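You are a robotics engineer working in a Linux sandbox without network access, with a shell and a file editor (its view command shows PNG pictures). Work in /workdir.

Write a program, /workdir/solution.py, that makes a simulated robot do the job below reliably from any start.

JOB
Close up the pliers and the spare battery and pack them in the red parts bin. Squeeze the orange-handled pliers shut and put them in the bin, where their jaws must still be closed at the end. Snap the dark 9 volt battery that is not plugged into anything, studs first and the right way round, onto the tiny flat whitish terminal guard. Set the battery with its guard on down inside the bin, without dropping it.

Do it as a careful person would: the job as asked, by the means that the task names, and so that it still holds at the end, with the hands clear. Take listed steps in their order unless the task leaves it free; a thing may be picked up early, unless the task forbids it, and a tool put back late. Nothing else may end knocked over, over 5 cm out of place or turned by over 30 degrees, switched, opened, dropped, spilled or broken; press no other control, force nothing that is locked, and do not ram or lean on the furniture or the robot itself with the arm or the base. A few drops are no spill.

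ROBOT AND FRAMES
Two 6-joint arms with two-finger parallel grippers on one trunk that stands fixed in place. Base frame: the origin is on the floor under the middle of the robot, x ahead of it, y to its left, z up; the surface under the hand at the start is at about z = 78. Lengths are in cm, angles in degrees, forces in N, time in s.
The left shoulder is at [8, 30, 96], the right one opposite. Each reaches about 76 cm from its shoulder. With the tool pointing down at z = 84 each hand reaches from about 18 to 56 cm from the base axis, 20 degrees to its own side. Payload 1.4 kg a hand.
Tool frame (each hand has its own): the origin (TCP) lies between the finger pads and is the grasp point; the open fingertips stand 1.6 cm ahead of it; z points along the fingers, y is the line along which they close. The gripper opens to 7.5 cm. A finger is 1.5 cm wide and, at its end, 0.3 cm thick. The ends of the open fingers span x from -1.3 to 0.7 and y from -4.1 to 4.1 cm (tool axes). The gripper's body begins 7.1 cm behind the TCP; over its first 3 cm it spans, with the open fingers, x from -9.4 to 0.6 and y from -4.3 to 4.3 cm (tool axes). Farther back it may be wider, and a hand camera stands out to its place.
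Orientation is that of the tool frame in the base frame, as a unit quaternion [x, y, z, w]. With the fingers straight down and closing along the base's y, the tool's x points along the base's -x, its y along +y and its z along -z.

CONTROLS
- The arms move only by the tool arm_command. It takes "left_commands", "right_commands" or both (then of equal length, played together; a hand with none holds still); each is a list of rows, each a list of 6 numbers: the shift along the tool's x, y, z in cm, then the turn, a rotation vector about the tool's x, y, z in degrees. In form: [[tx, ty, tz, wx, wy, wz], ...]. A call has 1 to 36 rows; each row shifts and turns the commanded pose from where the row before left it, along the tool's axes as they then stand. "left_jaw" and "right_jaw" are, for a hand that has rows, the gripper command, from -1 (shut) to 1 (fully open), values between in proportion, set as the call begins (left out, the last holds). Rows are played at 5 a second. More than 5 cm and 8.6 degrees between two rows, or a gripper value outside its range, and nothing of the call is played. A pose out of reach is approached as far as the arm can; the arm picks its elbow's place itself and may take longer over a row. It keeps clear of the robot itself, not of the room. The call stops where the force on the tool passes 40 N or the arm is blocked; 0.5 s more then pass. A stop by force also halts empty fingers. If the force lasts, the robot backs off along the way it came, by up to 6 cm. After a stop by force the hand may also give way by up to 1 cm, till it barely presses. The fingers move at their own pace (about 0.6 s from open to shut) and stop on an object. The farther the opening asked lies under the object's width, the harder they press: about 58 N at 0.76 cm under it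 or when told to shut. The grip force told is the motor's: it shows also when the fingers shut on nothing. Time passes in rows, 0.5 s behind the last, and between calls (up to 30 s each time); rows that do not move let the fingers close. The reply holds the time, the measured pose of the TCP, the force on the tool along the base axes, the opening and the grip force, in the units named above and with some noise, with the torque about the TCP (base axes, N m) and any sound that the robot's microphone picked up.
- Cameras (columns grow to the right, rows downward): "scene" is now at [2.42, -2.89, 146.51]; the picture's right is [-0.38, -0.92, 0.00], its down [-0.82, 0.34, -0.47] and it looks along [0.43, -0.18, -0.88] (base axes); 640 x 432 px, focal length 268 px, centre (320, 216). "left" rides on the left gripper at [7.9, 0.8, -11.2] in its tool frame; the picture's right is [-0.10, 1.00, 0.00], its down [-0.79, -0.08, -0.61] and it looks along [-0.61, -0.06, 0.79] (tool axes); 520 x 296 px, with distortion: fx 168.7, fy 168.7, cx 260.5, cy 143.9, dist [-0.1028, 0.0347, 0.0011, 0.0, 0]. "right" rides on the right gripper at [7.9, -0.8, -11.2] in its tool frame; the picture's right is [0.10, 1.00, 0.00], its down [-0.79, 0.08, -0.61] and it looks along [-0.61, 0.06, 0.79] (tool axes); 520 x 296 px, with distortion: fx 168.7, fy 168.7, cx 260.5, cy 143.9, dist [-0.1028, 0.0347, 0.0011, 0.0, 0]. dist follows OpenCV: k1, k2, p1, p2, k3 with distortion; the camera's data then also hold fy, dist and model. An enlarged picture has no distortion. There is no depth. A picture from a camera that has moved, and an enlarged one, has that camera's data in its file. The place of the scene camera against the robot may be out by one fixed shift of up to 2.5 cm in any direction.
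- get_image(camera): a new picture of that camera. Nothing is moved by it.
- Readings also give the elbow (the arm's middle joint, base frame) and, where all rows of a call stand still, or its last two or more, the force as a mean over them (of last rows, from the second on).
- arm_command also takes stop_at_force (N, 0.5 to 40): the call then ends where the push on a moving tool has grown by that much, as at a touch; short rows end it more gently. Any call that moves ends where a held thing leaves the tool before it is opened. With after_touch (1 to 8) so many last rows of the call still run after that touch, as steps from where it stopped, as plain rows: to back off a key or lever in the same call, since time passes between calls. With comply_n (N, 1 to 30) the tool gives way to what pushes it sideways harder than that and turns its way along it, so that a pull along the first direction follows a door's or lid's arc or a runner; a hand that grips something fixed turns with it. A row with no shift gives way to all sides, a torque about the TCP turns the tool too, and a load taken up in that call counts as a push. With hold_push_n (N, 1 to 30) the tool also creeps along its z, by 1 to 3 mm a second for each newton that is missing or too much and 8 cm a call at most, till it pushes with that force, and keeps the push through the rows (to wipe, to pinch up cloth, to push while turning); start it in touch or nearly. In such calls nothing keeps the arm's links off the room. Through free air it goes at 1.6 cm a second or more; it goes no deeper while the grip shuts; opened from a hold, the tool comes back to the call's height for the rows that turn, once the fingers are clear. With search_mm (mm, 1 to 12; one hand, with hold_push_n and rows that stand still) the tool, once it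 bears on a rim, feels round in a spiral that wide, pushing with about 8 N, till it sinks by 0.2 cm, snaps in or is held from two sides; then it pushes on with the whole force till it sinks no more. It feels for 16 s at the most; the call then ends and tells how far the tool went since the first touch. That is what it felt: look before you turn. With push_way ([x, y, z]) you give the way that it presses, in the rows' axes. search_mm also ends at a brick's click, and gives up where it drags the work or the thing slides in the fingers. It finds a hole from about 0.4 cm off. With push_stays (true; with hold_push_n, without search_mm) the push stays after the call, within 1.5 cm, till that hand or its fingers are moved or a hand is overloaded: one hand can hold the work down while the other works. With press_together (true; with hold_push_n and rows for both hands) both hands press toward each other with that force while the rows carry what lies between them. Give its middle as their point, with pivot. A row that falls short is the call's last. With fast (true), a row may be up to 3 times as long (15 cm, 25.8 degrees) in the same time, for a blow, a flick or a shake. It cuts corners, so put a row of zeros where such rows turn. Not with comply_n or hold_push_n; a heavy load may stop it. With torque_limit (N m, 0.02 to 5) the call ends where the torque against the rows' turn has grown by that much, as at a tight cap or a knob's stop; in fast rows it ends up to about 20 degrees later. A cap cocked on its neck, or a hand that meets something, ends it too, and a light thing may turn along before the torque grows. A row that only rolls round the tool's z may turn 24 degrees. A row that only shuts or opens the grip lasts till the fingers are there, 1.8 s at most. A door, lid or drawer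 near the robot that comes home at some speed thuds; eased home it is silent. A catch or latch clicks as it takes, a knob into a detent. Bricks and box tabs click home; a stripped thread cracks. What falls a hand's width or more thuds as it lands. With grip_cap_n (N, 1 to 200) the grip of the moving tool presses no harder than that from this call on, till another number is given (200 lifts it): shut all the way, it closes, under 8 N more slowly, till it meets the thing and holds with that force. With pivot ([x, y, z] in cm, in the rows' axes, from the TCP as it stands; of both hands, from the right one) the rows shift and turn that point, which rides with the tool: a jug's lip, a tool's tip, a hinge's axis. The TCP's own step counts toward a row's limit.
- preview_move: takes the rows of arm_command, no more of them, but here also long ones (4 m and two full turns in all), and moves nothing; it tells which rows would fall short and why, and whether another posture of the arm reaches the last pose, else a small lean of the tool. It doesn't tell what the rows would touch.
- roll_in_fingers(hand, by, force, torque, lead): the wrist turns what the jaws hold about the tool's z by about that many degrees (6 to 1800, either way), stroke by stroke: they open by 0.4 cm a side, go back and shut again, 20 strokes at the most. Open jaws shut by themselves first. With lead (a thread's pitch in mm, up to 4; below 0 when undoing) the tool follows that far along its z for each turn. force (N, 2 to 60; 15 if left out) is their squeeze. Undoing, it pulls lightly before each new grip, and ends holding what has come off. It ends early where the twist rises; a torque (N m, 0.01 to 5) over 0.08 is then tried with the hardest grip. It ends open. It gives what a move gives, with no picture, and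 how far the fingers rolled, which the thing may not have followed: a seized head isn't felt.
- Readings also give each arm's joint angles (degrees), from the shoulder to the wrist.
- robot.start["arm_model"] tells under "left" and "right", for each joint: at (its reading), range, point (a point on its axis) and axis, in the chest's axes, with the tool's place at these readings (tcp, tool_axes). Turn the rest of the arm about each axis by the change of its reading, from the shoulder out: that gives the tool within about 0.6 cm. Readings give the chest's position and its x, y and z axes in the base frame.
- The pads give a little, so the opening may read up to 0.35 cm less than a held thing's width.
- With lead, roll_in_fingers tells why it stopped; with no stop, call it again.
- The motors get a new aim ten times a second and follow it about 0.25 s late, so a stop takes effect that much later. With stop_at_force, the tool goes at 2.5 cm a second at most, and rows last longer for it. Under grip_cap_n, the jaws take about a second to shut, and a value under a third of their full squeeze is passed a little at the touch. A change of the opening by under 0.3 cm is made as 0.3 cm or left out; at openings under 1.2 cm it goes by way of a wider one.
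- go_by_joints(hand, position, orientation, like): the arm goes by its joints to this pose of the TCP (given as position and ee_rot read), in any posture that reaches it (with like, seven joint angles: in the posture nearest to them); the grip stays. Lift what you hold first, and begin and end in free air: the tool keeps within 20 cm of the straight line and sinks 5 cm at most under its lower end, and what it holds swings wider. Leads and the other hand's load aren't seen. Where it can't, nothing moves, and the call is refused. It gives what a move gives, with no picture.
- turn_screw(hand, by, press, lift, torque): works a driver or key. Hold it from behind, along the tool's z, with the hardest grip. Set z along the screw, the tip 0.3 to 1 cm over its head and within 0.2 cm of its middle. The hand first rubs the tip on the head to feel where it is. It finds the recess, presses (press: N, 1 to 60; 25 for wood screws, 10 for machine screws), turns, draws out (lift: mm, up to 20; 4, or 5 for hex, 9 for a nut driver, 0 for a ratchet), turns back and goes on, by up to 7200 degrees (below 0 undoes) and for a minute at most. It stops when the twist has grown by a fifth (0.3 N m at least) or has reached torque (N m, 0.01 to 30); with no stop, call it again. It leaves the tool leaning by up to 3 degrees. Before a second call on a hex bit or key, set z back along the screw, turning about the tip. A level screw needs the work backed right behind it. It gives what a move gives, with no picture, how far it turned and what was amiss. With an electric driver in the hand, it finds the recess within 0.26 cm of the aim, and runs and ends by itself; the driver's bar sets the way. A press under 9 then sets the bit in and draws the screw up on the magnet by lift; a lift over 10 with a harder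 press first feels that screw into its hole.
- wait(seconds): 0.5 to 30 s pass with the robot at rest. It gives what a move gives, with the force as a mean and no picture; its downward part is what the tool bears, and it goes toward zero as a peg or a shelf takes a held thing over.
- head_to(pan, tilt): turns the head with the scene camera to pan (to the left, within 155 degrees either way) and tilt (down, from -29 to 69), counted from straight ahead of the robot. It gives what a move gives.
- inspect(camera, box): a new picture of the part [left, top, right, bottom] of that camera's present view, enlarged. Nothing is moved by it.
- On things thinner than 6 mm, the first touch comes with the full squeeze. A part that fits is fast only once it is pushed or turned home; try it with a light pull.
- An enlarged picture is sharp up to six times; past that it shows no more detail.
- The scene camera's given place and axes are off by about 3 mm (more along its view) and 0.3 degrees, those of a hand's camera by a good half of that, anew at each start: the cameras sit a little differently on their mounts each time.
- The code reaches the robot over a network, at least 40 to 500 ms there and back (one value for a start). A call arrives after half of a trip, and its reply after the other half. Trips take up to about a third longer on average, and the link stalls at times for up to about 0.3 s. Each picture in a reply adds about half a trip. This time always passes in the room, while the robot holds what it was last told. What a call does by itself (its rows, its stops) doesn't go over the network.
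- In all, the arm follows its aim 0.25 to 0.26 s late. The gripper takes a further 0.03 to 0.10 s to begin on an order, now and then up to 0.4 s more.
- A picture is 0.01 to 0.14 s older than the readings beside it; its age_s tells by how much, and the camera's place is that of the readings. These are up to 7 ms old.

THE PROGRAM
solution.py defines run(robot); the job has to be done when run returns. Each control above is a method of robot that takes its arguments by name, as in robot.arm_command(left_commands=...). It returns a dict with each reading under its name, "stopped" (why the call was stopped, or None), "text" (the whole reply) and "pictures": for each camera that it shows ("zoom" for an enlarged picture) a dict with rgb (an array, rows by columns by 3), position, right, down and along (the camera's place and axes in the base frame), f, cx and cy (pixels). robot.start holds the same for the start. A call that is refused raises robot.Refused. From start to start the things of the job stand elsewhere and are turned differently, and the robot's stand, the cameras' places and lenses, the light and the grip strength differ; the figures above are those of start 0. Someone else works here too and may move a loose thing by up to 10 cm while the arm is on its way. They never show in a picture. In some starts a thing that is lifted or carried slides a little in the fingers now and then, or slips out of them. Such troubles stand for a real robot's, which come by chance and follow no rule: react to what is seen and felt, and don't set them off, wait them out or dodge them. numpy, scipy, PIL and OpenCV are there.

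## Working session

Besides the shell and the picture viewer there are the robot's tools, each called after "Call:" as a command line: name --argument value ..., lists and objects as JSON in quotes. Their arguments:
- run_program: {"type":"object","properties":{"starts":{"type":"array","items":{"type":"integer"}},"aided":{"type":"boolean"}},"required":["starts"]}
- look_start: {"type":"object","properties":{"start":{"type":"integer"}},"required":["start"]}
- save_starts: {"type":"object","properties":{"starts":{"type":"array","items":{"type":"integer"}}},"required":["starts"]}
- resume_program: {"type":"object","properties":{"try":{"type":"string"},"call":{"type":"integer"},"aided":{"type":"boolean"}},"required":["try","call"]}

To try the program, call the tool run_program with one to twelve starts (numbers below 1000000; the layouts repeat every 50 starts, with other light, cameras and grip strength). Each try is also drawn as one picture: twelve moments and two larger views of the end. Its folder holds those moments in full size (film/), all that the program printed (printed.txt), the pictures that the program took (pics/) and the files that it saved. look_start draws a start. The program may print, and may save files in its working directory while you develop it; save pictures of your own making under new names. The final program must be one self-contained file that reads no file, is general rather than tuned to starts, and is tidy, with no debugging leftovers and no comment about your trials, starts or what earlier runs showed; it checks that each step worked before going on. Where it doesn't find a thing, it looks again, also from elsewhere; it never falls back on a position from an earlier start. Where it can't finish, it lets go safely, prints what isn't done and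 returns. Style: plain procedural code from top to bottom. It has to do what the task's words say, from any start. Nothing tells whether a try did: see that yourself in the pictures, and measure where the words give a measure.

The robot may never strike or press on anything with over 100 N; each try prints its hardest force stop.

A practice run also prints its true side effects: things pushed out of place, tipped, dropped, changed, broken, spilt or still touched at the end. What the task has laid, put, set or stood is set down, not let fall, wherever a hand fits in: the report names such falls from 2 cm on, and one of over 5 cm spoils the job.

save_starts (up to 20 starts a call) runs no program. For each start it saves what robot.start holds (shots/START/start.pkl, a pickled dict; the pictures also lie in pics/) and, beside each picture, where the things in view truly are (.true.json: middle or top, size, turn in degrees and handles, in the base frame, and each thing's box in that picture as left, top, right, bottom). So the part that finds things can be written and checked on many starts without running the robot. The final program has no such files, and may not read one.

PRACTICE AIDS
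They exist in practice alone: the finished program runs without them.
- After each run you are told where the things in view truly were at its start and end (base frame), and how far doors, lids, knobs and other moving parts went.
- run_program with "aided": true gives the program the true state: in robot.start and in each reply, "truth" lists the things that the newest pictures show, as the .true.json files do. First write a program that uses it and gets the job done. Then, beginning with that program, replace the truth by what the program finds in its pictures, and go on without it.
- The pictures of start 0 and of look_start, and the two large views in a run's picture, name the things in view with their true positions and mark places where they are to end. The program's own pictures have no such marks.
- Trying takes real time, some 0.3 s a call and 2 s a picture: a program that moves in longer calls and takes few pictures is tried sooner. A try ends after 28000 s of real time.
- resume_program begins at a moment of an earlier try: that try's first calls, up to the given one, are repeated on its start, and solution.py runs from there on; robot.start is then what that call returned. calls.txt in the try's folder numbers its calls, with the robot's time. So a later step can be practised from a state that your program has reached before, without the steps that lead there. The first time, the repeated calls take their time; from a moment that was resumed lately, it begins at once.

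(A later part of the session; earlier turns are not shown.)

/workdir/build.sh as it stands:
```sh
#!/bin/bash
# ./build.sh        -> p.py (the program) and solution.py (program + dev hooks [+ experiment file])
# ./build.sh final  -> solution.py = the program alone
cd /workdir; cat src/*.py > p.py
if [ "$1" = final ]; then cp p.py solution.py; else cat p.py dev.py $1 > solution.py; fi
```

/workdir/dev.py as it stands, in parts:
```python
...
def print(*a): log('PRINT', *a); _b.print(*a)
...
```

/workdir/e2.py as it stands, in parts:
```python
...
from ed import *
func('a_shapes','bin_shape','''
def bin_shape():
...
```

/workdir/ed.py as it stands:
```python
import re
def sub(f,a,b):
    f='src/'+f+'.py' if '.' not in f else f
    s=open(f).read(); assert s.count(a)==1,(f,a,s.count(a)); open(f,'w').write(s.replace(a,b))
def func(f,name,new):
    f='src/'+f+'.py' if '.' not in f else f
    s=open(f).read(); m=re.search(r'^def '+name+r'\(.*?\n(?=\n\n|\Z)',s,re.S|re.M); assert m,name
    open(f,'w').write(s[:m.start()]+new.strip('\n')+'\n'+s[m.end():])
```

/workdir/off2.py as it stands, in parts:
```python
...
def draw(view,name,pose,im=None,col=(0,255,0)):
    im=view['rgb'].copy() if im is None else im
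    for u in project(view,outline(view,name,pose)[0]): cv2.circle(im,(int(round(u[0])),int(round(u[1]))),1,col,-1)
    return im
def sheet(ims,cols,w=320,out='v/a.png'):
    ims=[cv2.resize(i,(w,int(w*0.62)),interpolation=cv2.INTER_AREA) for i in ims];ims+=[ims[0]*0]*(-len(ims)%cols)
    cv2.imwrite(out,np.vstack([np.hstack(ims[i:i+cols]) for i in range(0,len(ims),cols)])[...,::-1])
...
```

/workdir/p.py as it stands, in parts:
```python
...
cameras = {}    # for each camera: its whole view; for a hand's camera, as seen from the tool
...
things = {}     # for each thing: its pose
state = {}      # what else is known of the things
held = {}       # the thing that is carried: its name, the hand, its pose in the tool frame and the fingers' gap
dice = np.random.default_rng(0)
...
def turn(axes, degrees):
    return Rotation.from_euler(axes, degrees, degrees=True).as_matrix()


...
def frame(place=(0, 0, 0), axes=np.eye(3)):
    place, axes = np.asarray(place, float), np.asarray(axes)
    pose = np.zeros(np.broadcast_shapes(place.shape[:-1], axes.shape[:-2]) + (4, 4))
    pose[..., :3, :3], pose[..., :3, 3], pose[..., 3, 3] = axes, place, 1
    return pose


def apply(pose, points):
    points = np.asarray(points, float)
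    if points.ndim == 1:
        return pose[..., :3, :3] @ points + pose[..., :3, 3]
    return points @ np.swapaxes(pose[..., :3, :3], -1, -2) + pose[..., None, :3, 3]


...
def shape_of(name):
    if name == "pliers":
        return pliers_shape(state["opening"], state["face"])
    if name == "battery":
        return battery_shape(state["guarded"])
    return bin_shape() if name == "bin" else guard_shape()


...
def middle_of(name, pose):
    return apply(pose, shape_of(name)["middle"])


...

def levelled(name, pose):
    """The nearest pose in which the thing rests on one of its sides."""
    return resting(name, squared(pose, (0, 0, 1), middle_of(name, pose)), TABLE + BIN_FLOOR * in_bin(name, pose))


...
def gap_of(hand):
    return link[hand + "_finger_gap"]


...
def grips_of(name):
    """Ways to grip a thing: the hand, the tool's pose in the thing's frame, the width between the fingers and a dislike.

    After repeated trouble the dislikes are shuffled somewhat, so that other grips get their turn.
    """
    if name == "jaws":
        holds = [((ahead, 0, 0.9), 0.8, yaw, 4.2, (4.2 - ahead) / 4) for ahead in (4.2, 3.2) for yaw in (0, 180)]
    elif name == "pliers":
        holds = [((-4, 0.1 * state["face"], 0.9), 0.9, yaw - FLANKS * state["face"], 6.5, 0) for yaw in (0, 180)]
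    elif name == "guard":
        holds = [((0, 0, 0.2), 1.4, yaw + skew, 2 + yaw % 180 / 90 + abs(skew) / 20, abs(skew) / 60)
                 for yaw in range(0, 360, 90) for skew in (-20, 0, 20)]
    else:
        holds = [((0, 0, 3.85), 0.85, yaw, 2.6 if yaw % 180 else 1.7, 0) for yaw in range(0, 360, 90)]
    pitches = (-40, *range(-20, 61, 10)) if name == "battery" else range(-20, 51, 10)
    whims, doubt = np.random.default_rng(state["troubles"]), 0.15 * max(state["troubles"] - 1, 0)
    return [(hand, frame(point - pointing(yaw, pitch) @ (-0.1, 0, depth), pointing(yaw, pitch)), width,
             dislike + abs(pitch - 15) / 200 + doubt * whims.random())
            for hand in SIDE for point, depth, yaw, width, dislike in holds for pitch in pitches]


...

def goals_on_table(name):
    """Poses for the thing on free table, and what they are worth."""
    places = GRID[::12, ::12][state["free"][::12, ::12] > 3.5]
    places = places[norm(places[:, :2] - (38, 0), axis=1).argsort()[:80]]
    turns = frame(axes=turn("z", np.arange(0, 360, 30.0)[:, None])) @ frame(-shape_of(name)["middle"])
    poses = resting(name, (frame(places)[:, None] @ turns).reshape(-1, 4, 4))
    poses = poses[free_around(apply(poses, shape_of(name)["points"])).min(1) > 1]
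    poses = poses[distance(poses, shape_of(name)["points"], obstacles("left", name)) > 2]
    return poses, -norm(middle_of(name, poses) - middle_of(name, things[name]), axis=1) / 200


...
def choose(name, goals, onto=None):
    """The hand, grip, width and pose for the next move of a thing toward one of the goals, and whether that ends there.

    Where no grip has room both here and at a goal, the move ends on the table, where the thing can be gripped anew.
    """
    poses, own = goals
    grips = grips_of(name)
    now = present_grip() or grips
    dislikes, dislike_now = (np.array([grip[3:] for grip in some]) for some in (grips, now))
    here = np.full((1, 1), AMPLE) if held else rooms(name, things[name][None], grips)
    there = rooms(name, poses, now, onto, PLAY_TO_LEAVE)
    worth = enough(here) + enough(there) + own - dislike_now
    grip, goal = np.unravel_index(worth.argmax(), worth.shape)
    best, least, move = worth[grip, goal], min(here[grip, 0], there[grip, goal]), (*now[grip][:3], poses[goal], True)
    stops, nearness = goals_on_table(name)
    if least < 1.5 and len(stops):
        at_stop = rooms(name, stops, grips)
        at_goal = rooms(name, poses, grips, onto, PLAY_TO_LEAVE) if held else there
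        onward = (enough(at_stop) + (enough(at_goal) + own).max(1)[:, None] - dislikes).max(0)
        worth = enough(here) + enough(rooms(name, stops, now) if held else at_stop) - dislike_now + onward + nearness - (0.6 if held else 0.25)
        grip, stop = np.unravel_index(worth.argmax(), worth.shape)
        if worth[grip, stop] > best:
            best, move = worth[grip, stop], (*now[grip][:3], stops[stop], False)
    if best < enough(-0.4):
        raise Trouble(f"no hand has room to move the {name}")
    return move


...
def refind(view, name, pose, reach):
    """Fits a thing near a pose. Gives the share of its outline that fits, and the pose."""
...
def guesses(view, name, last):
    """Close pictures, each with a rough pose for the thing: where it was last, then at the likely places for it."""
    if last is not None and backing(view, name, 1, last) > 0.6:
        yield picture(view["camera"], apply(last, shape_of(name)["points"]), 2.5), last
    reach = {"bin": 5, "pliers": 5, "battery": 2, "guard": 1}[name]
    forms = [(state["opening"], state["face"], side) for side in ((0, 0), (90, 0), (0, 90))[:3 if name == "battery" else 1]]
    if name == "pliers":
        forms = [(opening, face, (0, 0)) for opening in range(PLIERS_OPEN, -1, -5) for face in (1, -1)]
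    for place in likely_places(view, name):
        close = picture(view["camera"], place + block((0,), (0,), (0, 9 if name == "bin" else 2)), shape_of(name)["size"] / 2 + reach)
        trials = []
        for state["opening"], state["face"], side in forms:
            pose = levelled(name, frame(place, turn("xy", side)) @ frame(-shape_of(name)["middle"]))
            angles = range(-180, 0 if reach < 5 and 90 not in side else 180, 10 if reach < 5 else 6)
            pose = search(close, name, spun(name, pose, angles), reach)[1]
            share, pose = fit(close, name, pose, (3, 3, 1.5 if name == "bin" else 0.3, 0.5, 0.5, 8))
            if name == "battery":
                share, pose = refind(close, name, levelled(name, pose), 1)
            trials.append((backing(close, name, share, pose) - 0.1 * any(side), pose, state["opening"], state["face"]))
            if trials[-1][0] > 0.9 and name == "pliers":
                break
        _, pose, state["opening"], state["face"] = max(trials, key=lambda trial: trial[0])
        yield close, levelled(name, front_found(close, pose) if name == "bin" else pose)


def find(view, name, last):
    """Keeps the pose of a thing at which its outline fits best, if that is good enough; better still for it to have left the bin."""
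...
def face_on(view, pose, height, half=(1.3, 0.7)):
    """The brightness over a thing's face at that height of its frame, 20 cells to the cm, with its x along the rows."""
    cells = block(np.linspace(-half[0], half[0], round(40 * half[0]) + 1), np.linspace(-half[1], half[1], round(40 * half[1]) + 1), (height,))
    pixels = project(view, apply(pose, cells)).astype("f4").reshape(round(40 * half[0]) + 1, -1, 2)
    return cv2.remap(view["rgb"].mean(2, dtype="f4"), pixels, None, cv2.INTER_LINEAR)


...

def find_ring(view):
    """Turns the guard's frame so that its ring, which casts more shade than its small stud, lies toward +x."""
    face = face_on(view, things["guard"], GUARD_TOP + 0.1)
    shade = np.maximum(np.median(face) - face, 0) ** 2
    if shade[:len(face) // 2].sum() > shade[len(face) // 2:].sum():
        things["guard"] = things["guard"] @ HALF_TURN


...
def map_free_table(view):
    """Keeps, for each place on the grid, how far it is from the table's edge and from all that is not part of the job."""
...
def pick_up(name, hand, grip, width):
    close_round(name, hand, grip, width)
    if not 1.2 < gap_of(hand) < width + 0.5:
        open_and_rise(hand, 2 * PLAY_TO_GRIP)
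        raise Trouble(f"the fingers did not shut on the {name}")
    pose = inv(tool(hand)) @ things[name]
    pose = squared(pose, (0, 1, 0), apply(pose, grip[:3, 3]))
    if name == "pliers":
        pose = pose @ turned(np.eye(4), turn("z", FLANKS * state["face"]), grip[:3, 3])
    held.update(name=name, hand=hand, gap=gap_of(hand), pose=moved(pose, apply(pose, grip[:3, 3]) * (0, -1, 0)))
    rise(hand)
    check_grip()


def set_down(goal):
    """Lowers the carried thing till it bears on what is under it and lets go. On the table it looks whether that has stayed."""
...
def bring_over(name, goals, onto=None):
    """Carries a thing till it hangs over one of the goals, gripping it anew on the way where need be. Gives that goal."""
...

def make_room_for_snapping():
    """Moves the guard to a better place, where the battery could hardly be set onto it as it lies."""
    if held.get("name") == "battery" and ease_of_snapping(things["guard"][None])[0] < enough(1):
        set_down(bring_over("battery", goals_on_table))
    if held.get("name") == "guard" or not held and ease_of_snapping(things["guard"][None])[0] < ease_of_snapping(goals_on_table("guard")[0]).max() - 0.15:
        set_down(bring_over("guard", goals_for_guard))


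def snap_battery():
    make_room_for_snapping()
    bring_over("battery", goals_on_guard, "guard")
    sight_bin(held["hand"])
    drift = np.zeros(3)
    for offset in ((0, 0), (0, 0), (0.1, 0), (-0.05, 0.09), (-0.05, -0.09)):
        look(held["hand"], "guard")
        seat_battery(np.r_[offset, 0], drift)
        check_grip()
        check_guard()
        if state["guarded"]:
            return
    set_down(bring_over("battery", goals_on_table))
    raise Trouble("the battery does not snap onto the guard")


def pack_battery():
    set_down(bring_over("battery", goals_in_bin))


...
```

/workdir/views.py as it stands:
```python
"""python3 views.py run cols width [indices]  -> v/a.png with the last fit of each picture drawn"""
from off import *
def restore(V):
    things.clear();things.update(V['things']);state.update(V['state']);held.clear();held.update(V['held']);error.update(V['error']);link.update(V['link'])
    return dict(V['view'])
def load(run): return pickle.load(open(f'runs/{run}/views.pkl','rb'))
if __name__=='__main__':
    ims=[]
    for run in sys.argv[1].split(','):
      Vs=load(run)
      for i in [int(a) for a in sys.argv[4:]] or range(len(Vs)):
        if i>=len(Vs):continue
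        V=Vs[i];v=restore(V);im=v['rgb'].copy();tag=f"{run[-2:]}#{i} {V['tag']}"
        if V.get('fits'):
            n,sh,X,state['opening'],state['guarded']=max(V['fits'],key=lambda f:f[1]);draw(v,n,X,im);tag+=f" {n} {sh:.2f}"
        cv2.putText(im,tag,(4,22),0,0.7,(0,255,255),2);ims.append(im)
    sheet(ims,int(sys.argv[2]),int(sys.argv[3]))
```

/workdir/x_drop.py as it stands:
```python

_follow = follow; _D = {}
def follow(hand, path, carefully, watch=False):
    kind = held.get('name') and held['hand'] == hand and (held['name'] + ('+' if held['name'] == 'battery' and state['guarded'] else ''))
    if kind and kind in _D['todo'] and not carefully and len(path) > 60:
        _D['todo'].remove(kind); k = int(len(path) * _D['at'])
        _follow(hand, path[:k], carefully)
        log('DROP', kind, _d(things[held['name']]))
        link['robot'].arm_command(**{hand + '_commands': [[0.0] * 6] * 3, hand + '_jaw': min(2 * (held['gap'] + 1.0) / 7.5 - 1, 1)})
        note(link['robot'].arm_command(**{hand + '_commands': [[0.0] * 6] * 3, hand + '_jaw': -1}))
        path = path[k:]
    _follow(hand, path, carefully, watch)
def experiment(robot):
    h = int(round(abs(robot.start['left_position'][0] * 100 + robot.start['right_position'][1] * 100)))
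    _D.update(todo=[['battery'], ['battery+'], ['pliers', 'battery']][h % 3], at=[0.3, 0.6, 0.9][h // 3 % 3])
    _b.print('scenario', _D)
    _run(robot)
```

View /workdir/v/a.png

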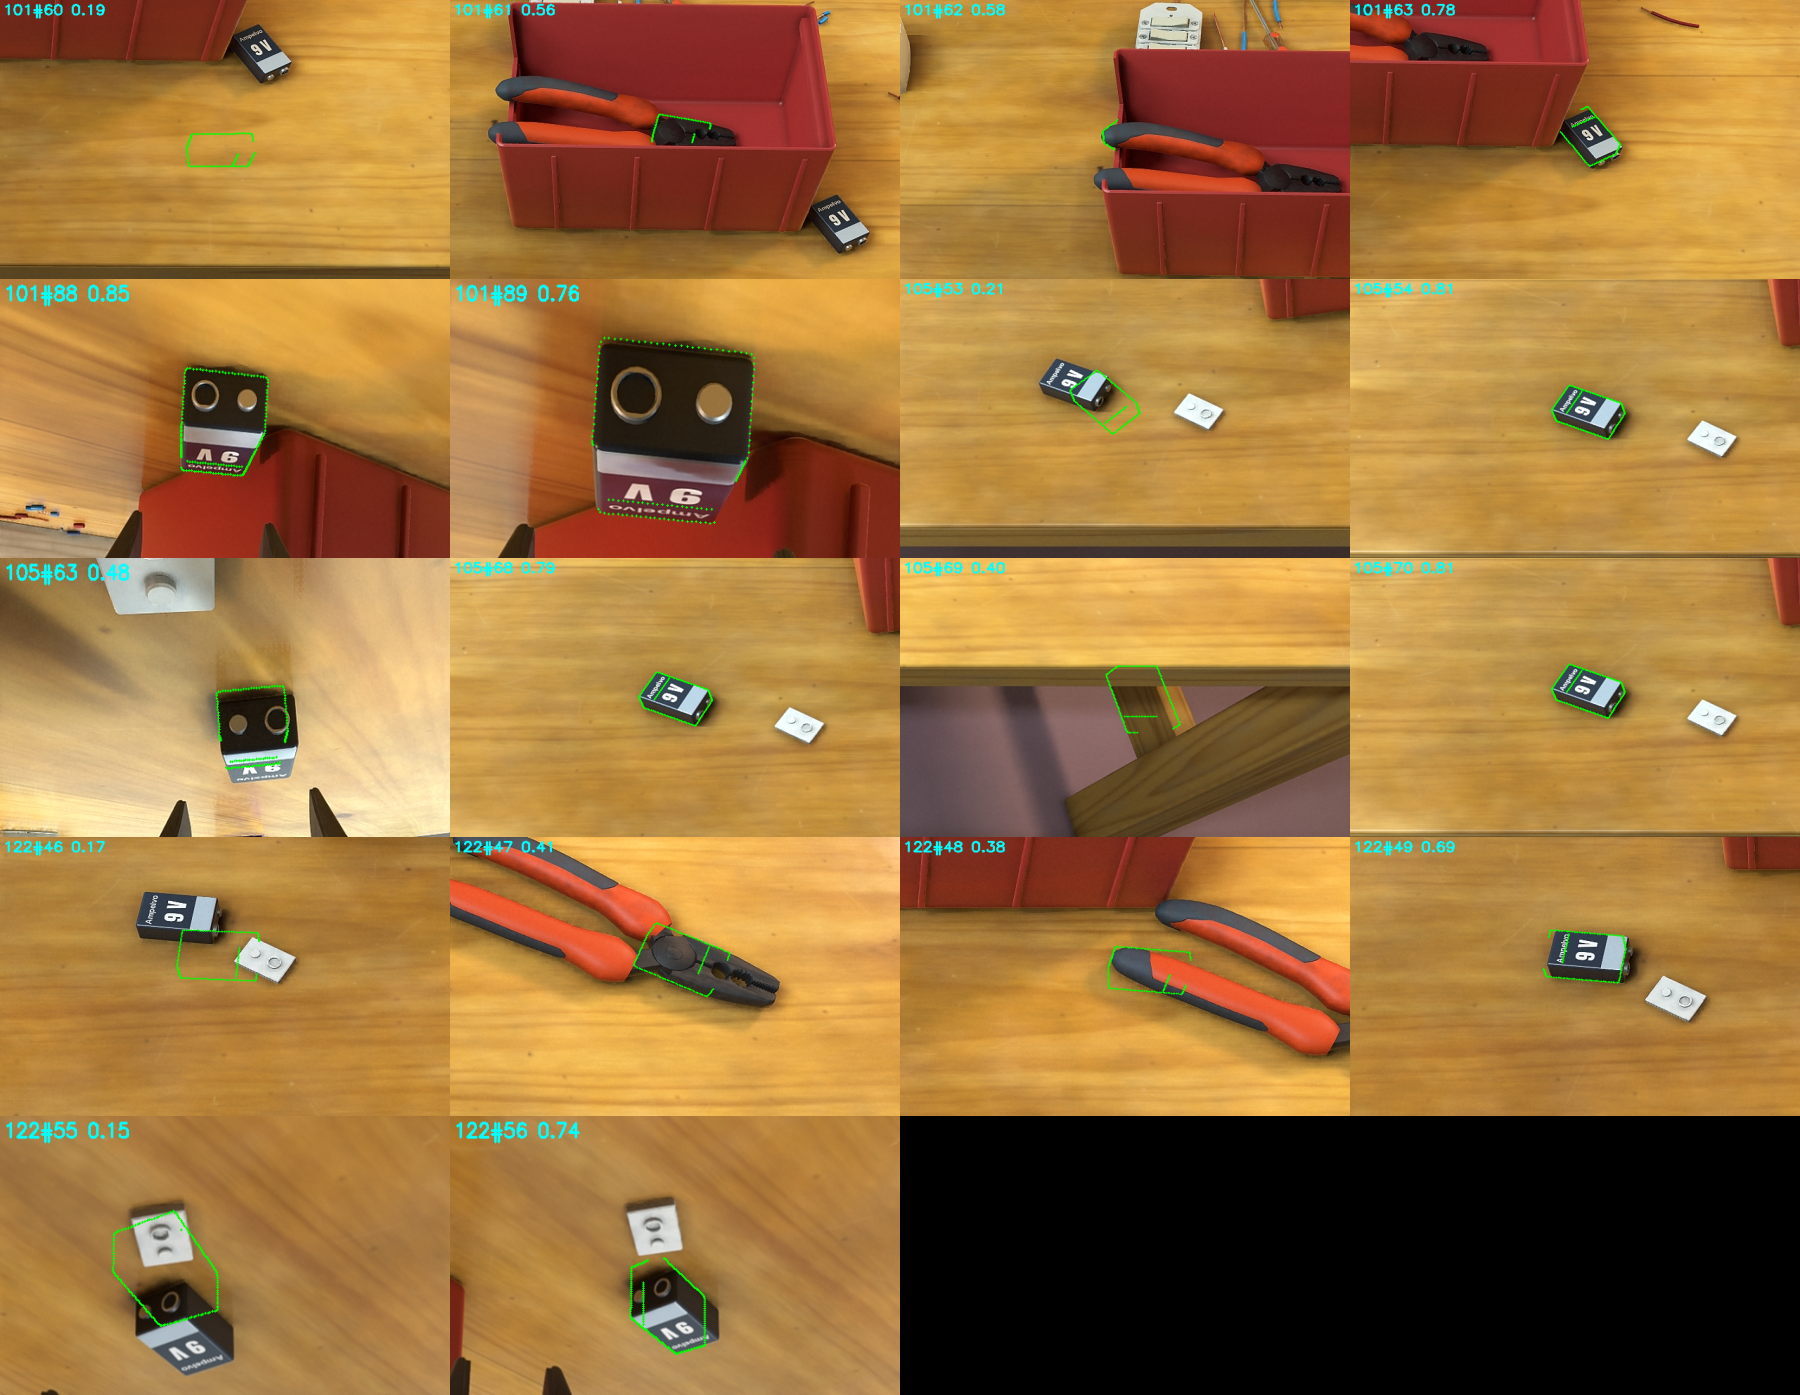

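```bash
cd /workdir && cp -r src bak/src_c9 && cat > /tmp/e1.py <<'E'
import sys; sys.path.insert(0,'/workdir')
from ed import *
sub('c_sight','''                share, pose = refind(close, name, levelled(name, pose), 1)
''','''                share, pose = refind(close, name, levelled(name, band_found(close, pose)), 1)
''')
sub('c_sight','''def find_ring(view):''','''def band_found(view, pose):
    """The battery's pose, turned end for end if the light band of its label, which lies by the studs, shows at the other end."""
    ray = apply(inv(pose), view["pose"][:3, 3])
    face = face_on(view, pose @ frame((0, 0, 2.45), turn("x", 90)), -0.85 * np.sign(ray[1]), (0.9, 1.95))
    wrong = abs(ray[1]) > 0.3 * norm(ray) and np.median(face[:, -15:]) > 1.7 * np.median(face[:, :15])
    return pose @ frame((0, 0, 4.9), turn("y", 180)) if wrong else pose


def find_ring(view):''')
sub('a_shapes','''def levelled(name, pose):''','''def is_upright(name):
    return things[name][2, 2] > 0.7


def levelled(name, pose):''')
sub('b_plan','''    pitches = (-40, *range(-20, 61, 10)) if name == "battery" else range(-20, 51, 10)
''','''    pitches = range(-20, 51, 10)
    if name == "battery":
        pitches = (-40, *pitches, 60) + (-90, -70, 75, 90) * (not is_upright(name))
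''')
sub('b_plan','''def goals_on_table(name):
    """Poses for the thing on free table, and what they are worth."""''','''def goals_on_table(name, as_it_lies=False):
    """Poses for the thing on free table, upright or also on the side on which it lies, and what they are worth."""''')
sub('b_plan','''    turns = frame(axes=turn("z", np.arange(0, 360, 30.0)[:, None])) @ frame(-shape_of(name)["middle"])
''','''    sides = [np.eye(3)] + [levelled(name, things[name])[:3, :3]] * as_it_lies
    turns = frame(axes=[turn("z", yaw) @ side for side in sides for yaw in range(0, 360, 30)]) @ frame(-shape_of(name)["middle"])
''')
sub('b_plan','''    stops, nearness = goals_on_table(name)
''','''    stops, nearness = goals_on_table(name, as_it_lies=not is_upright(name))
''')
sub('f_job','''def make_room_for_snapping():''','''def stand_up_battery():
    """Stands the battery up again where it has fallen over."""
    if not held and not is_upright("battery"):
        set_down(bring_over("battery", goals_on_table))


def make_room_for_snapping():''')
sub('f_job','''def snap_battery():
    make_room_for_snapping()''','''def snap_battery():
    stand_up_battery()
    make_room_for_snapping()''')
sub('f_job','''def pack_battery():
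''','''def pack_battery():
    stand_up_battery()
''')
E
python3 /tmp/e1.py && ./build.sh && cat > t78.py <<'E'
from views import *
import p
ims=[]
for run,ii in (('036_start101',(63,)),('036_start105',(54,68)),('036_start122',(49,83)),('036_start100',(66,4)),('036_start114',(83,)),('036_start112',(51,))):
    Vs=load(run)
    for i in ii:
        V=Vs[i];v=restore(V);things.pop('battery',None)
        X=[f for f in V['fits'] if f[0]=='battery'][-1][2]
        p.picture=lambda *a,**k:v
        p.likely_places=lambda *a:[np.r_[middle_of('battery',X)[:2]+(0.6,-0.5),78]]
        t=time.time();find(v,'battery',None)
        B=things.get('battery')
        sh=refind(v,'battery',B,1)[0] if B is not None else 0
        T=V['T']['spare 9 volt battery']
        print(run,i,round(sh,2),None if B is None else (middle_of('battery',B),B[:3,2]),T['centre'],T['yaw'],T['tilt'],round(time.time()-t,1))
        im=draw(v,'battery',B) if B is not None else v['rgb'].copy();ims.append(im)
        if B is not None and not is_upright('battery'):
            state['free']=None
            W=[W for W in Vs[:i] if W['tag']=='scene' and not W.get('fits')][-1]
            cameras['scene']=W['view'];map_free_table(dict(W['view']))
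            t=time.time()
            try:
                m=choose('battery',goals_on_table('battery'));print('    ',m[0],m[1][:3,2],m[2],m[3][:3,3],m[3][:3,2],m[4],round(time.time()-t,1))
            except Trouble as e:print('   ',e)
sheet(ims,3,450)
E
python3 t78.py
```

```text
036_start101 63 0.82 (array([ 46. , -19.7,  78.8]), array([ 0.9,  0.5, -0. ])) [45.7, -18.0, 78.9] 118.0 90 0.6
    no hand has room to move the battery
036_start105 54 0.86 (array([44.1, 17.8, 78.8]), array([ 0.4,  0.9, -0. ])) [44.1, 18.9, 78.9] -23.0 90 0.6
     left [-0.  -0.9 -0.5] 2.6 [45. 18. 78.] [0. 0. 1.] True 4.1
036_start105 68 0.85 (array([44.1, 17.8, 78.8]), array([0.4, 0.9, 0. ])) [44.1, 18.9, 78.9] -23.0 90 0.7
     left [-0.  -0.9 -0.5] 2.6 [45. 18. 78.] [0. 0. 1.] True 3.9
036_start122 49 0.85 (array([42.2, 11.2, 78.8]), array([0.1, 1. , 0. ])) [40.7, 12.1, 78.9] -6.0 90 0.7
     left [-0.  -0.6 -0.8] 2.6 [42. 12. 78.] [0. 0. 1.] True 4.2
036_start122 83 0.85 (array([42.2, 11.2, 78.8]), array([0.1, 1. , 0. ])) [40.7, 12.1, 78.9] -6.0 90 0.7
     left [-0.  -0.6 -0.8] 2.6 [42. 12. 78.] [0. 0. 1.] True 4.1
036_start100 66 0.87 (array([43.8, 36.2, 79. ]), array([-0.9, -0.4, -0. ])) [42.3, 34.6, 78.9] 112.0 91 0.7
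     left [-0.  -0.6 -0.8] 2.6 [42.  21.  78.4] [0. 0. 1.] True 4.5
036_start100 4 0.93 (array([49.5, 21.5, 80.3]), array([-0., -0.,  1.])) [48.0, 20.0, 80.3] -90.0 0 0.9
036_start114 83 0.95 (array([58.5, 13.4, 78.8]), array([ 0.2, -1. , -0. ])) [57.6, 14.5, 78.9] 9.0 90 0.6
    no hand has room to move the battery
036_start112 51 0.8 (array([30.8, 27.2, 79.5]), array([ 0.8,  0.6, -0. ])) [29.2, 26.5, 79.4] 38.0 92 1.1
     left [ 0.9  0.  -0.5] 1.7 [36.  21.  78.4] [0. 0. 1.] True 2.2
```

```bash
cd /workdir && cat > /tmp/e2.py <<'E'
import sys; sys.path.insert(0,'/workdir')
from ed import *
sub('b_plan','''        holds = [((0, 0, 3.85), 0.85, yaw, 2.6 if yaw % 180 else 1.7, 0) for yaw in range(0, 360, 90)]
''','''        holds = [((0, 0, height), 0.85, yaw, 2.6 if yaw % 180 else 1.7, (3.85 - height) / 8)
                 for height in (3.85, 1.5)[:1 if is_upright(name) else 2] for yaw in range(0, 360, 90)]
''')
E
python3 /tmp/e2.py && ./build.sh && python3 t78.py && python3 - <<'E'
import sys; sys.path.insert(0,'/workdir')
import os; os.chdir('/workdir')
from views import *
ims=[]
for run,ii in (('036_start114',(79,80,81,82,83,110)),):
    Vs=load(run)
    for i in ii:
        V=Vs[i];v=restore(V);ims.append(v['rgb'].copy())
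print({k:X[:3,3] for k,X in things.items()})
sheet(ims,3,550)
E
```

```text
036_start101 63 0.82 (array([ 46. , -19.7,  78.8]), array([ 0.9,  0.5, -0. ])) [45.7, -18.0, 78.9] 118.0 90 0.7
    no hand has room to move the battery
036_start105 54 0.86 (array([44.1, 17.8, 78.8]), array([ 0.4,  0.9, -0. ])) [44.1, 18.9, 78.9] -23.0 90 0.6
     left [-0.  -0.9 -0.5] 2.6 [45. 18. 78.] [0. 0. 1.] True 7.3
036_start105 68 0.85 (array([44.1, 17.8, 78.8]), array([0.4, 0.9, 0. ])) [44.1, 18.9, 78.9] -23.0 90 0.6
     left [-0.  -0.9 -0.5] 2.6 [45. 18. 78.] [0. 0. 1.] True 7.0
036_start122 49 0.85 (array([42.2, 11.2, 78.8]), array([0.1, 1. , 0. ])) [40.7, 12.1, 78.9] -6.0 90 0.6
     left [-0.  -0.6 -0.8] 2.6 [42. 12. 78.] [0. 0. 1.] True 7.9
036_start122 83 0.85 (array([42.2, 11.2, 78.8]), array([0.1, 1. , 0. ])) [40.7, 12.1, 78.9] -6.0 90 0.7
     left [-0.  -0.6 -0.8] 2.6 [42. 12. 78.] [0. 0. 1.] True 8.3
036_start100 66 0.87 (array([43.8, 36.2, 79. ]), array([-0.9, -0.4, -0. ])) [42.3, 34.6, 78.9] 112.0 91 0.7
     left [-0.  -0.6 -0.8] 2.6 [42.  21.  78.4] [0. 0. 1.] True 8.7
036_start100 4 0.93 (array([49.5, 21.5, 80.3]), array([-0., -0.,  1.])) [48.0, 20.0, 80.3] -90.0 0 0.9
036_start114 83 0.95 (array([58.5, 13.4, 78.8]), array([ 0.2, -1. , -0. ])) [57.6, 14.5, 78.9] 9.0 90 0.6
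     left [-0. -1. -0.] 2.6 [54.8 20.2 78.8] [-0.3 -0.9 -0. ] False 7.7
036_start112 51 0.8 (array([30.8, 27.2, 79.5]), array([ 0.8,  0.6, -0. ])) [29.2, 26.5, 79.4] 38.0 92 1.2
     left [ 0.9  0.  -0.5] 1.7 [36.  21.  78.4] [0. 0. 1.] True 4.3
{'bin': array([61.2, -8.2, 78. ])}
```

View /workdir/v/a.png

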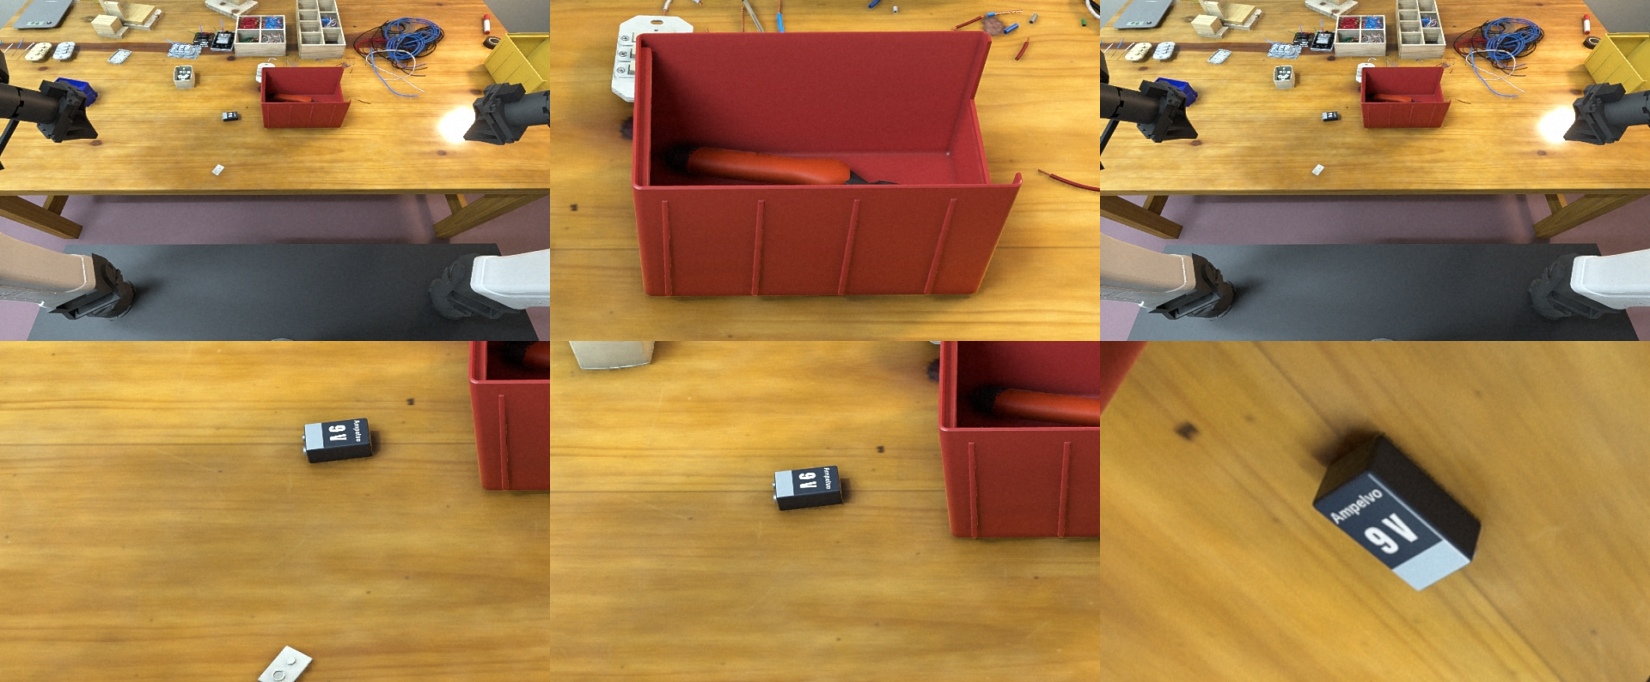

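```bash
cd /workdir && cat > /tmp/e3.py <<'E'
import sys; sys.path.insert(0,'/workdir')
from ed import *
sub('b_plan','''        pitches = (-40, *pitches, 60) + (-90, -70, 75, 90) * (not is_upright(name))
''','''        pitches = (-40, *pitches, 60) if is_upright(name) else (-120, -95, -70, -40, 50, 60, 80, 100, 120, 140)
''')
E
python3 /tmp/e3.py && ./build.sh && python3 t78.py
```

```text
036_start101 63 0.82 (array([ 46. , -19.7,  78.8]), array([ 0.9,  0.5, -0. ])) [45.7, -18.0, 78.9] 118.0 90 0.7
     right [-0.  -0.6  0.8] 2.6 [ 38.9 -23.3  78.8] [ 0.  1. -0.] False 4.3
036_start105 54 0.86 (array([44.1, 17.8, 78.8]), array([ 0.4,  0.9, -0. ])) [44.1, 18.9, 78.9] -23.0 90 0.7
     left [-0.  -0.9 -0.5] 2.6 [45. 18. 78.] [0. 0. 1.] True 4.2
036_start105 68 0.85 (array([44.1, 17.8, 78.8]), array([0.4, 0.9, 0. ])) [44.1, 18.9, 78.9] -23.0 90 0.8
     left [-0.  -0.9 -0.5] 2.6 [45. 18. 78.] [0. 0. 1.] True 4.2
036_start122 49 0.85 (array([42.2, 11.2, 78.8]), array([0.1, 1. , 0. ])) [40.7, 12.1, 78.9] -6.0 90 0.8
     left [-0.  -0.6 -0.8] 2.6 [42. 12. 78.] [0. 0. 1.] True 4.2
036_start122 83 0.85 (array([42.2, 11.2, 78.8]), array([0.1, 1. , 0. ])) [40.7, 12.1, 78.9] -6.0 90 0.7
     left [-0.  -0.6 -0.8] 2.6 [42. 12. 78.] [0. 0. 1.] True 4.3
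036_start100 66 0.87 (array([43.8, 36.2, 79. ]), array([-0.9, -0.4, -0. ])) [42.3, 34.6, 78.9] 112.0 91 0.8
     left [-0.  -0.6 -0.8] 2.6 [42.  21.  78.4] [0. 0. 1.] True 4.6
036_start100 4 0.93 (array([49.5, 21.5, 80.3]), array([-0., -0.,  1.])) [48.0, 20.0, 80.3] -90.0 0 1.1
036_start114 83 0.95 (array([58.5, 13.4, 78.8]), array([ 0.2, -1. , -0. ])) [57.6, 14.5, 78.9] 9.0 90 0.7
     left [-0.  -0.9  0.5] 2.6 [51.8 17.2 78.8] [-0.3 -0.9 -0. ] False 4.4
036_start112 51 0.8 (array([30.8, 27.2, 79.5]), array([ 0.8,  0.6, -0. ])) [29.2, 26.5, 79.4] 38.0 92 1.3
     left [ 0.9  0.  -0.5] 1.7 [36.  21.  78.4] [0. 0. 1.] True 1.9
```

```bash
cd /workdir && cat > /tmp/e4.py <<'E'
import sys; sys.path.insert(0,'/workdir')
from ed import *
sub('a_shapes','''def is_upright(name):
    return things[name][2, 2] > 0.7
''','''def has_fallen(name):
    """Whether the thing lies on its side, or lay so when it was picked up."""
    return held["fallen"] if held.get("name") == name else things[name][2, 2] < 0.7
''')
sub('b_plan','''[:1 if is_upright(name) else 2]''','''[:1 + has_fallen(name)]''')
sub('b_plan','''(-40, *pitches, 60) if is_upright(name) else (-120, -95, -70, -40, 50, 60, 80, 100, 120, 140)''','''(-120, -95, -70, -40, 50, 60, 80, 100, 120, 140) if has_fallen(name) else (-40, *pitches, 60)''')
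sub('b_plan','''as_it_lies=not is_upright(name)''','''as_it_lies=has_fallen(name)''')
sub('f_job','''    if not held and not is_upright("battery"):''','''    if has_fallen("battery"):''')
sub('f_job','''    held.update(name=name, hand=hand, gap=gap_of(hand), pose=''','''    held.update(name=name, hand=hand, gap=gap_of(hand), fallen=has_fallen(name), pose=''')
sub('a_shapes','''its name, the hand, its pose in the tool frame and the fingers' gap''','''its name, the hand, its pose in the tool frame, the fingers' gap and more''')
E
python3 /tmp/e4.py && sed -i 's/not is_upright(.battery.)/has_fallen("battery")/' t78.py && ./build.sh && python3 t78.py | head -4 && ./build.sh x_drop.py; grep -n "is_upright" src/*
```

```text
036_start101 63 0.82 (array([ 46. , -19.7,  78.8]), array([ 0.9,  0.5, -0. ])) [45.7, -18.0, 78.9] 118.0 90 0.8Traceback (most recent call last):
  File "/workdir/t78.py", line 23, in <module>
    m=choose('battery',goals_on_table('battery'));print('    ',m[0],m[1][:3,2],m[2],m[3][:3,3],m[3][:3,2],m[4],round(time.time()-t,1))
  File "/workdir/p.py", line 566, in choose
    stops, nearness = goals_on_table(name, as_it_lies=has_fallen(name))
                      ~~~~~~~~~~~~~~^^^^^^^^^^^^^^^^^^^^^^^^^^^^^^^^^^^
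  File "/workdir/p.py", line 523, in goals_on_table
    sides = [np.eye(3)] + [levelled(name, things[name])[:3, :3]] * as_it_lies
                          ~~~~~~~~~~~~~~~~~~~~~~~~~~~~~~~~~~~~~~~^~~~~~~~~~~~
TypeError: can't multiply sequence by non-int of type 'numpy.bool'
```

```bash
cd /workdir && cat > /tmp/e5.py <<'E'
import sys; sys.path.insert(0,'/workdir')
from ed import *
sub('a_shapes','''else things[name][2, 2] < 0.7''','''else bool(things[name][2, 2] < 0.7)''')
E
python3 /tmp/e5.py && ./build.sh && python3 t78.py | head -4 && ./build.sh x_drop.py
```

```text
036_start101 63 0.82 (array([ 46. , -19.7,  78.8]), array([ 0.9,  0.5, -0. ])) [45.7, -18.0, 78.9] 118.0 90 0.7
     right [-0.  -0.6  0.8] 2.6 [ 38.9 -23.3  78.8] [ 0.  1. -0.] False 3.9
036_start105 54 0.86 (array([44.1, 17.8, 78.8]), array([ 0.4,  0.9, -0. ])) [44.1, 18.9, 78.9] -23.0 90 0.6
     left [-0.  -0.9 -0.5] 2.6 [45. 18. 78.] [0. 0. 1.] True 3.5
```

Call:
run_program --starts '[101,105,114,122]' --aided true

```text
start 101: the program ran to its end; ended at 2012 s after 1321 calls; force stops 0; side effects: battery guard/cap on the floor; battery guard/cap was dropped, not set down; pliers was dropped, not set down; orange combination pliers was let fall 17 cm into its place; picture: runs/037_start101/film.png
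truly, at the start (base frame, cm): pliers handle middle [31.3, -12.6, 78.9], turned to 30.0 degrees (shut 0.0, open 30.0); orange combination pliers middle [36.5, -14.1, 78.9], turned -100.0 degrees; battery terminal guard middle [41.7, 16.2, 78.3], turned 106.0 degrees; spare 9 volt battery middle [53.0, 20.0, 80.3], turned -90.0 degrees; short red wire middle [59.5, -26.6, 78.2], turned -116.0 degrees; red parts bin middle [52.6, -3.9, 84.2], turned 180.0 degrees; cream surface socket middle [69.9, 30.8, 80.0], turned -84.0 degrees; light blue cable middle [72.6, -35.9, 78.8]; white cable middle [75.4, -40.0, 79.2]; clear-handled screwdriver middle [73.4, -5.5, 78.8], turned 17.0 degrees; white switch third rocker middle [70.0, 4.2, 80.4], turned to 7.0 degrees (shut -7.0, open 7.0); tall blue housing middle [61.5, 63.5, 81.2], turned -104.0 degrees; white switch second rocker middle [71.9, 4.1, 80.4], turned to 7.0 degrees (shut -7.0, open 7.0); white triple switch middle [71.9, 4.1, 79.2], turned -93.0 degrees; dark blue cable middle [80.2, -41.0, 78.3]; white switch first rocker middle [73.9, 4.0, 80.4], turned to -7.0 degrees (shut -7.0, open 7.0)
truly, at the end (base frame, cm): pliers handle middle [51.6, -1.7, 79.3], turned to 0.0 degrees (shut 0.0, open 30.0); orange combination pliers middle [54.7, -2.1, 79.3], turned -59.0 degrees; battery terminal guard middle [41.5, 16.2, 78.3], turned 150.0 degrees; cream surface socket middle [69.9, 30.8, 80.0], turned -84.0 degrees; tall blue housing middle [61.5, 63.5, 81.2], turned -104.0 degrees; red parts bin middle [52.7, -3.6, 84.2], turned 180.0 degrees; light blue cable middle [72.6, -35.9, 78.8]; white cable middle [75.4, -40.0, 79.2]
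truly, parts that move: pliers handle turns from 0 (shut) to 30 (open) degrees: 30 at the start, -0 to 30 on the way, 0 at the end; white switch third rocker turns from -7 (shut) to 7 (open) degrees: 7 at the start, 7 to 7 on the way, 7 at the end; white switch second rocker turns from -7 (shut) to 7 (open) degrees: 7 at the start, 7 to 7 on the way, 7 at the end; white switch first rocker turns from -7 (shut) to 7 (open) degrees: -7 at the start, -7 to -7 on the way, -7 at the end
scenario {'todo': ['pliers', 'battery'], 'at': 0.9}
Trouble: the pliers slipped out of the fingers.
Trouble: the battery slipped out of the fingers.
Trouble: the battery cannot be found.
Trouble: the battery cannot be found.
Trouble: the battery cannot be found.
Trouble: the battery cannot be found.
Trouble: no hand has room to move the battery.
Trouble: the battery cannot be found.
Trouble: the battery cannot be found.
Trouble: the battery cannot be found.
Trouble: the battery cannot be found.
Trouble: the battery cannot be found.
Trouble: the battery cannot be found.
Trouble: the battery cannot be found.
Trouble: the battery cannot be found.
Trouble: the battery cannot be found.
Trouble: the battery cannot be found.
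Trouble: the battery cannot be found.
Trouble: no hand has room to move the battery.
Trouble: the battery cannot be found.
Not done: the guard is not on the battery; the battery is not packed.

start 105: the program ran to its end; ended at 1018 s after 768 calls; force stops 0; side effects: none; picture: runs/037_start105/film.png
truly, at the start (base frame, cm): pliers handle middle [46.7, -23.1, 78.9], turned to 30.0 degrees (shut 0.0, open 30.0); orange combination pliers middle [48.9, -28.1, 78.9], turned -150.0 degrees; battery terminal guard middle [44.9, 9.8, 78.3], turned 46.0 degrees; spare 9 volt battery middle [58.0, 20.0, 80.3], turned -90.0 degrees; short red wire middle [64.5, -26.6, 78.2], turned -116.0 degrees; red parts bin middle [59.5, -4.9, 84.2], turned 8.0 degrees; cream surface socket middle [74.9, 30.8, 80.0], turned -84.0 degrees; light blue cable middle [77.6, -35.9, 78.8]; white cable middle [80.4, -40.0, 79.2]; tall blue housing middle [66.5, 63.5, 81.2], turned -104.0 degrees
truly, at the end (base frame, cm): pliers handle middle [60.3, -3.0, 79.3], turned to 0.0 degrees (shut 0.0, open 30.0); orange combination pliers middle [62.9, -4.7, 79.3], turned -85.0 degrees; battery terminal guard middle [38.9, 12.8, 78.3], turned -119.0 degrees; spare 9 volt battery middle [51.7, 12.2, 78.9], turned -90.0 degrees; red parts bin middle [59.5, -4.9, 84.3], turned 9.0 degrees; tall blue housing middle [66.5, 63.5, 81.2], turned -104.0 degrees; cream surface socket middle [74.9, 30.8, 80.0], turned -84.0 degrees
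truly, parts that move: pliers handle turns from 0 (shut) to 30 (open) degrees: 30 at the start, -0 to 30 on the way, 0 at the end; white switch third rocker turns from -7 (shut) to 7 (open) degrees: 7 at the start, 7 to 7 on the way, 7 at the end; white switch second rocker turns from -7 (shut) to 7 (open) degrees: 7 at the start, 7 to 7 on the way, 7 at the end; white switch first rocker turns from -7 (shut) to 7 (open) degrees: -7 at the start, -7 to -7 on the way, -7 at the end
scenario {'todo': ['battery'], 'at': 0.6}
Trouble: the guard cannot be seen in the expected place.
Trouble: the battery slipped out of the fingers.
Trouble: no hand has room to move the battery.
Trouble: no hand has room to move the battery.
Trouble: no hand has room to move the battery.
Trouble: no hand has room to move the battery.
Trouble: no hand has room to move the battery.
Trouble: no hand has room to move the battery.
Trouble: no hand has room to move the battery.
Trouble: no hand has room to move the battery.
Trouble: no hand has room to move the battery.
Trouble: no hand has room to move the battery.
Trouble: no hand has room to move the battery.
Trouble: no hand has room to move the battery.
Trouble: no hand has room to move the battery.
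Trouble: no hand has room to move the battery.
Trouble: no hand has room to move the battery.
Trouble: no hand has room to move the battery.
Trouble: no hand has room to move the battery.
Not done: the guard is not on the battery; the battery is not packed.

start 114: the program ran to its end; ended at 936 s after 676 calls; force stops 0; side effects: none; picture: runs/037_start114/film.png
truly, at the start (base frame, cm): pliers handle middle [37.9, -11.8, 78.9], turned to 30.0 degrees (shut 0.0, open 30.0); orange combination pliers middle [43.2, -13.1, 78.9], turned -98.0 degrees; battery terminal guard middle [38.5, 16.9, 78.3], turned 139.0 degrees; spare 9 volt battery middle [58.0, 20.0, 80.3], turned -90.0 degrees; short red wire middle [64.5, -26.6, 78.2], turned -116.0 degrees; red parts bin middle [60.0, -7.0, 84.2], turned 0.0 degrees; cream surface socket middle [74.9, 30.8, 80.0], turned -84.0 degrees; light blue cable middle [77.6, -35.9, 78.8]; white cable middle [80.4, -40.0, 79.2]; tall blue housing middle [66.5, 63.5, 81.2], turned -104.0 degrees; clear-handled screwdriver middle [78.4, -5.5, 78.8], turned 17.0 degrees
truly, at the end (base frame, cm): pliers handle middle [61.3, -5.4, 79.3], turned to -0.0 degrees (shut 0.0, open 30.0); orange combination pliers middle [63.5, -7.7, 79.3], turned -97.0 degrees; battery terminal guard middle [38.3, 16.4, 78.3], turned 150.0 degrees; spare 9 volt battery middle [57.2, 13.9, 78.9], turned 163.0 degrees; tall blue housing middle [66.5, 63.5, 81.2], turned -104.0 degrees; red parts bin middle [60.5, -7.0, 84.2], turned -2.0 degrees; cream surface socket middle [74.9, 30.8, 80.0], turned -84.0 degrees
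truly, parts that move: pliers handle turns from 0 (shut) to 30 (open) degrees: 30 at the start, -0 to 30 on the way, -0 at the end; white switch first rocker turns from -7 (shut) to 7 (open) degrees: -7 at the start, -7 to -7 on the way, -7 at the end; white switch second rocker turns from -7 (shut) to 7 (open) degrees: 7 at the start, 7 to 7 on the way, 7 at the end; white switch third rocker turns from -7 (shut) to 7 (open) degrees: 7 at the start, 7 to 7 on the way, 7 at the end
scenario {'todo': ['pliers', 'battery'], 'at': 0.3}
Trouble: the pliers slipped out of the fingers.
Trouble: the battery slipped out of the fingers.
Trouble: no hand has room to move the battery.
Trouble: no hand has room to move the battery.
Trouble: no hand has room to move the battery.
Trouble: no hand has room to move the battery.
Trouble: no hand has room to move the battery.
Trouble: no hand has room to move the battery.
Trouble: no hand has room to move the battery.
Trouble: no hand has room to move the battery.
Trouble: no hand has room to move the battery.
Trouble: no hand has room to move the battery.
Trouble: no hand has room to move the battery.
Trouble: no hand has room to move the battery.
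Trouble: no hand has room to move the battery.
Trouble: no hand has room to move the battery.
Trouble: no hand has room to move the battery.
Trouble: no hand has room to move the battery.
Trouble: no hand has room to move the battery.
Not done: the guard is not on the battery; the battery is not packed.

start 122: the program ran to its end; ended at 2032 s after 1514 calls; force stops 0; side effects: none; picture: runs/037_start122/film.png
truly, at the start (base frame, cm): pliers handle middle [32.0, -14.5, 78.9], turned to 30.0 degrees (shut 0.0, open 30.0); orange combination pliers middle [37.4, -15.5, 78.9], turned -95.0 degrees; battery terminal guard middle [43.0, 4.3, 78.3], turned 51.0 degrees; spare 9 volt battery middle [53.0, 20.0, 80.3], turned -90.0 degrees; short red wire middle [59.5, -26.6, 78.2], turned -116.0 degrees; red parts bin middle [55.0, -7.0, 84.2], turned 0.0 degrees; cream surface socket middle [69.9, 30.8, 80.0], turned -84.0 degrees; light blue cable middle [72.6, -35.9, 78.8]; white cable middle [75.4, -40.0, 79.2]; clear-handled screwdriver middle [73.4, -5.5, 78.8], turned 17.0 degrees; white switch third rocker middle [70.0, 4.2, 80.4], turned to 7.0 degrees (shut -7.0, open 7.0); tall blue housing middle [61.5, 63.5, 81.2], turned -104.0 degrees; white switch second rocker middle [71.9, 4.1, 80.4], turned to 7.0 degrees (shut -7.0, open 7.0); white triple switch middle [71.9, 4.1, 79.2], turned -93.0 degrees; dark blue cable middle [80.2, -41.0, 78.3]; white switch first rocker middle [73.9, 4.0, 80.4], turned to -7.0 degrees (shut -7.0, open 7.0)
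truly, at the end (base frame, cm): orange combination pliers middle [56.0, -7.6, 79.3], turned -87.0 degrees; battery terminal guard middle [36.0, -4.2, 79.5], turned 30.0 degrees; spare 9 volt battery middle [53.0, 20.0, 80.3], turned -90.0 degrees; short red wire middle [59.5, -26.6, 78.2], turned -116.0 degrees; cream surface socket middle [69.9, 30.8, 80.0], turned -84.0 degrees; tall blue housing middle [61.5, 63.5, 81.2], turned -104.0 degrees; red parts bin middle [55.0, -7.0, 84.3], turned 0.0 degrees; light blue cable middle [72.6, -35.9, 78.8]; white cable middle [75.4, -40.0, 79.2]
truly, parts that move: pliers handle turns from 0 (shut) to 30 (open) degrees: 30 at the start, -0 to 30 on the way, 0 at the end; white switch third rocker turns from -7 (shut) to 7 (open) degrees: 7 at the start, 7 to 7 on the way, 7 at the end; white switch second rocker turns from -7 (shut) to 7 (open) degrees: 7 at the start, 7 to 7 on the way, 7 at the end; white switch first rocker turns from -7 (shut) to 7 (open) degrees: -7 at the start, -7 to -7 on the way, -7 at the end; earth terminal screw turns from 0 (shut) to 540 (open) degrees: 0 at the start, 0 to 0 on the way, 0 at the end; live terminal screw turns from 0 (shut) to 540 (open) degrees: 0 at the start, 0 to 0 on the way, 0 at the end; neutral terminal screw turns from 0 (shut) to 540 (open) degrees: 0 at the start, 0 to 0 on the way, 0 at the end; lamp terminal screw turns from 0 (shut) to 540 (open) degrees: 0 at the start, 0 to 0 on the way, 0 at the end
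scenario {'todo': ['pliers', 'battery'], 'at': 0.6}
Trouble: the pliers slipped out of the fingers.
Trouble: the guard cannot be seen in the expected place.
Trouble: the guard cannot be seen in the expected place.
Trouble: the guard cannot be found.
Trouble: the guard cannot be found.
Trouble: the guard cannot be found.
Trouble: the guard cannot be found.
Trouble: the guard cannot be found.
Trouble: the guard cannot be found.
Trouble: the guard cannot be seen in the expected place.
Trouble: the guard cannot be seen in the expected place.
Trouble: the guard cannot be seen in the expected place.
Trouble: the guard cannot be found.
Trouble: the guard cannot be found.
Trouble: the guard cannot be seen in the expected place.
Trouble: the guard cannot be seen in the expected place.
Trouble: the guard cannot be found.
Trouble: the guard cannot be found.
Trouble: the guard cannot be seen in the expected place.
Not done: the guard is not on the battery; the battery is not packed.
```

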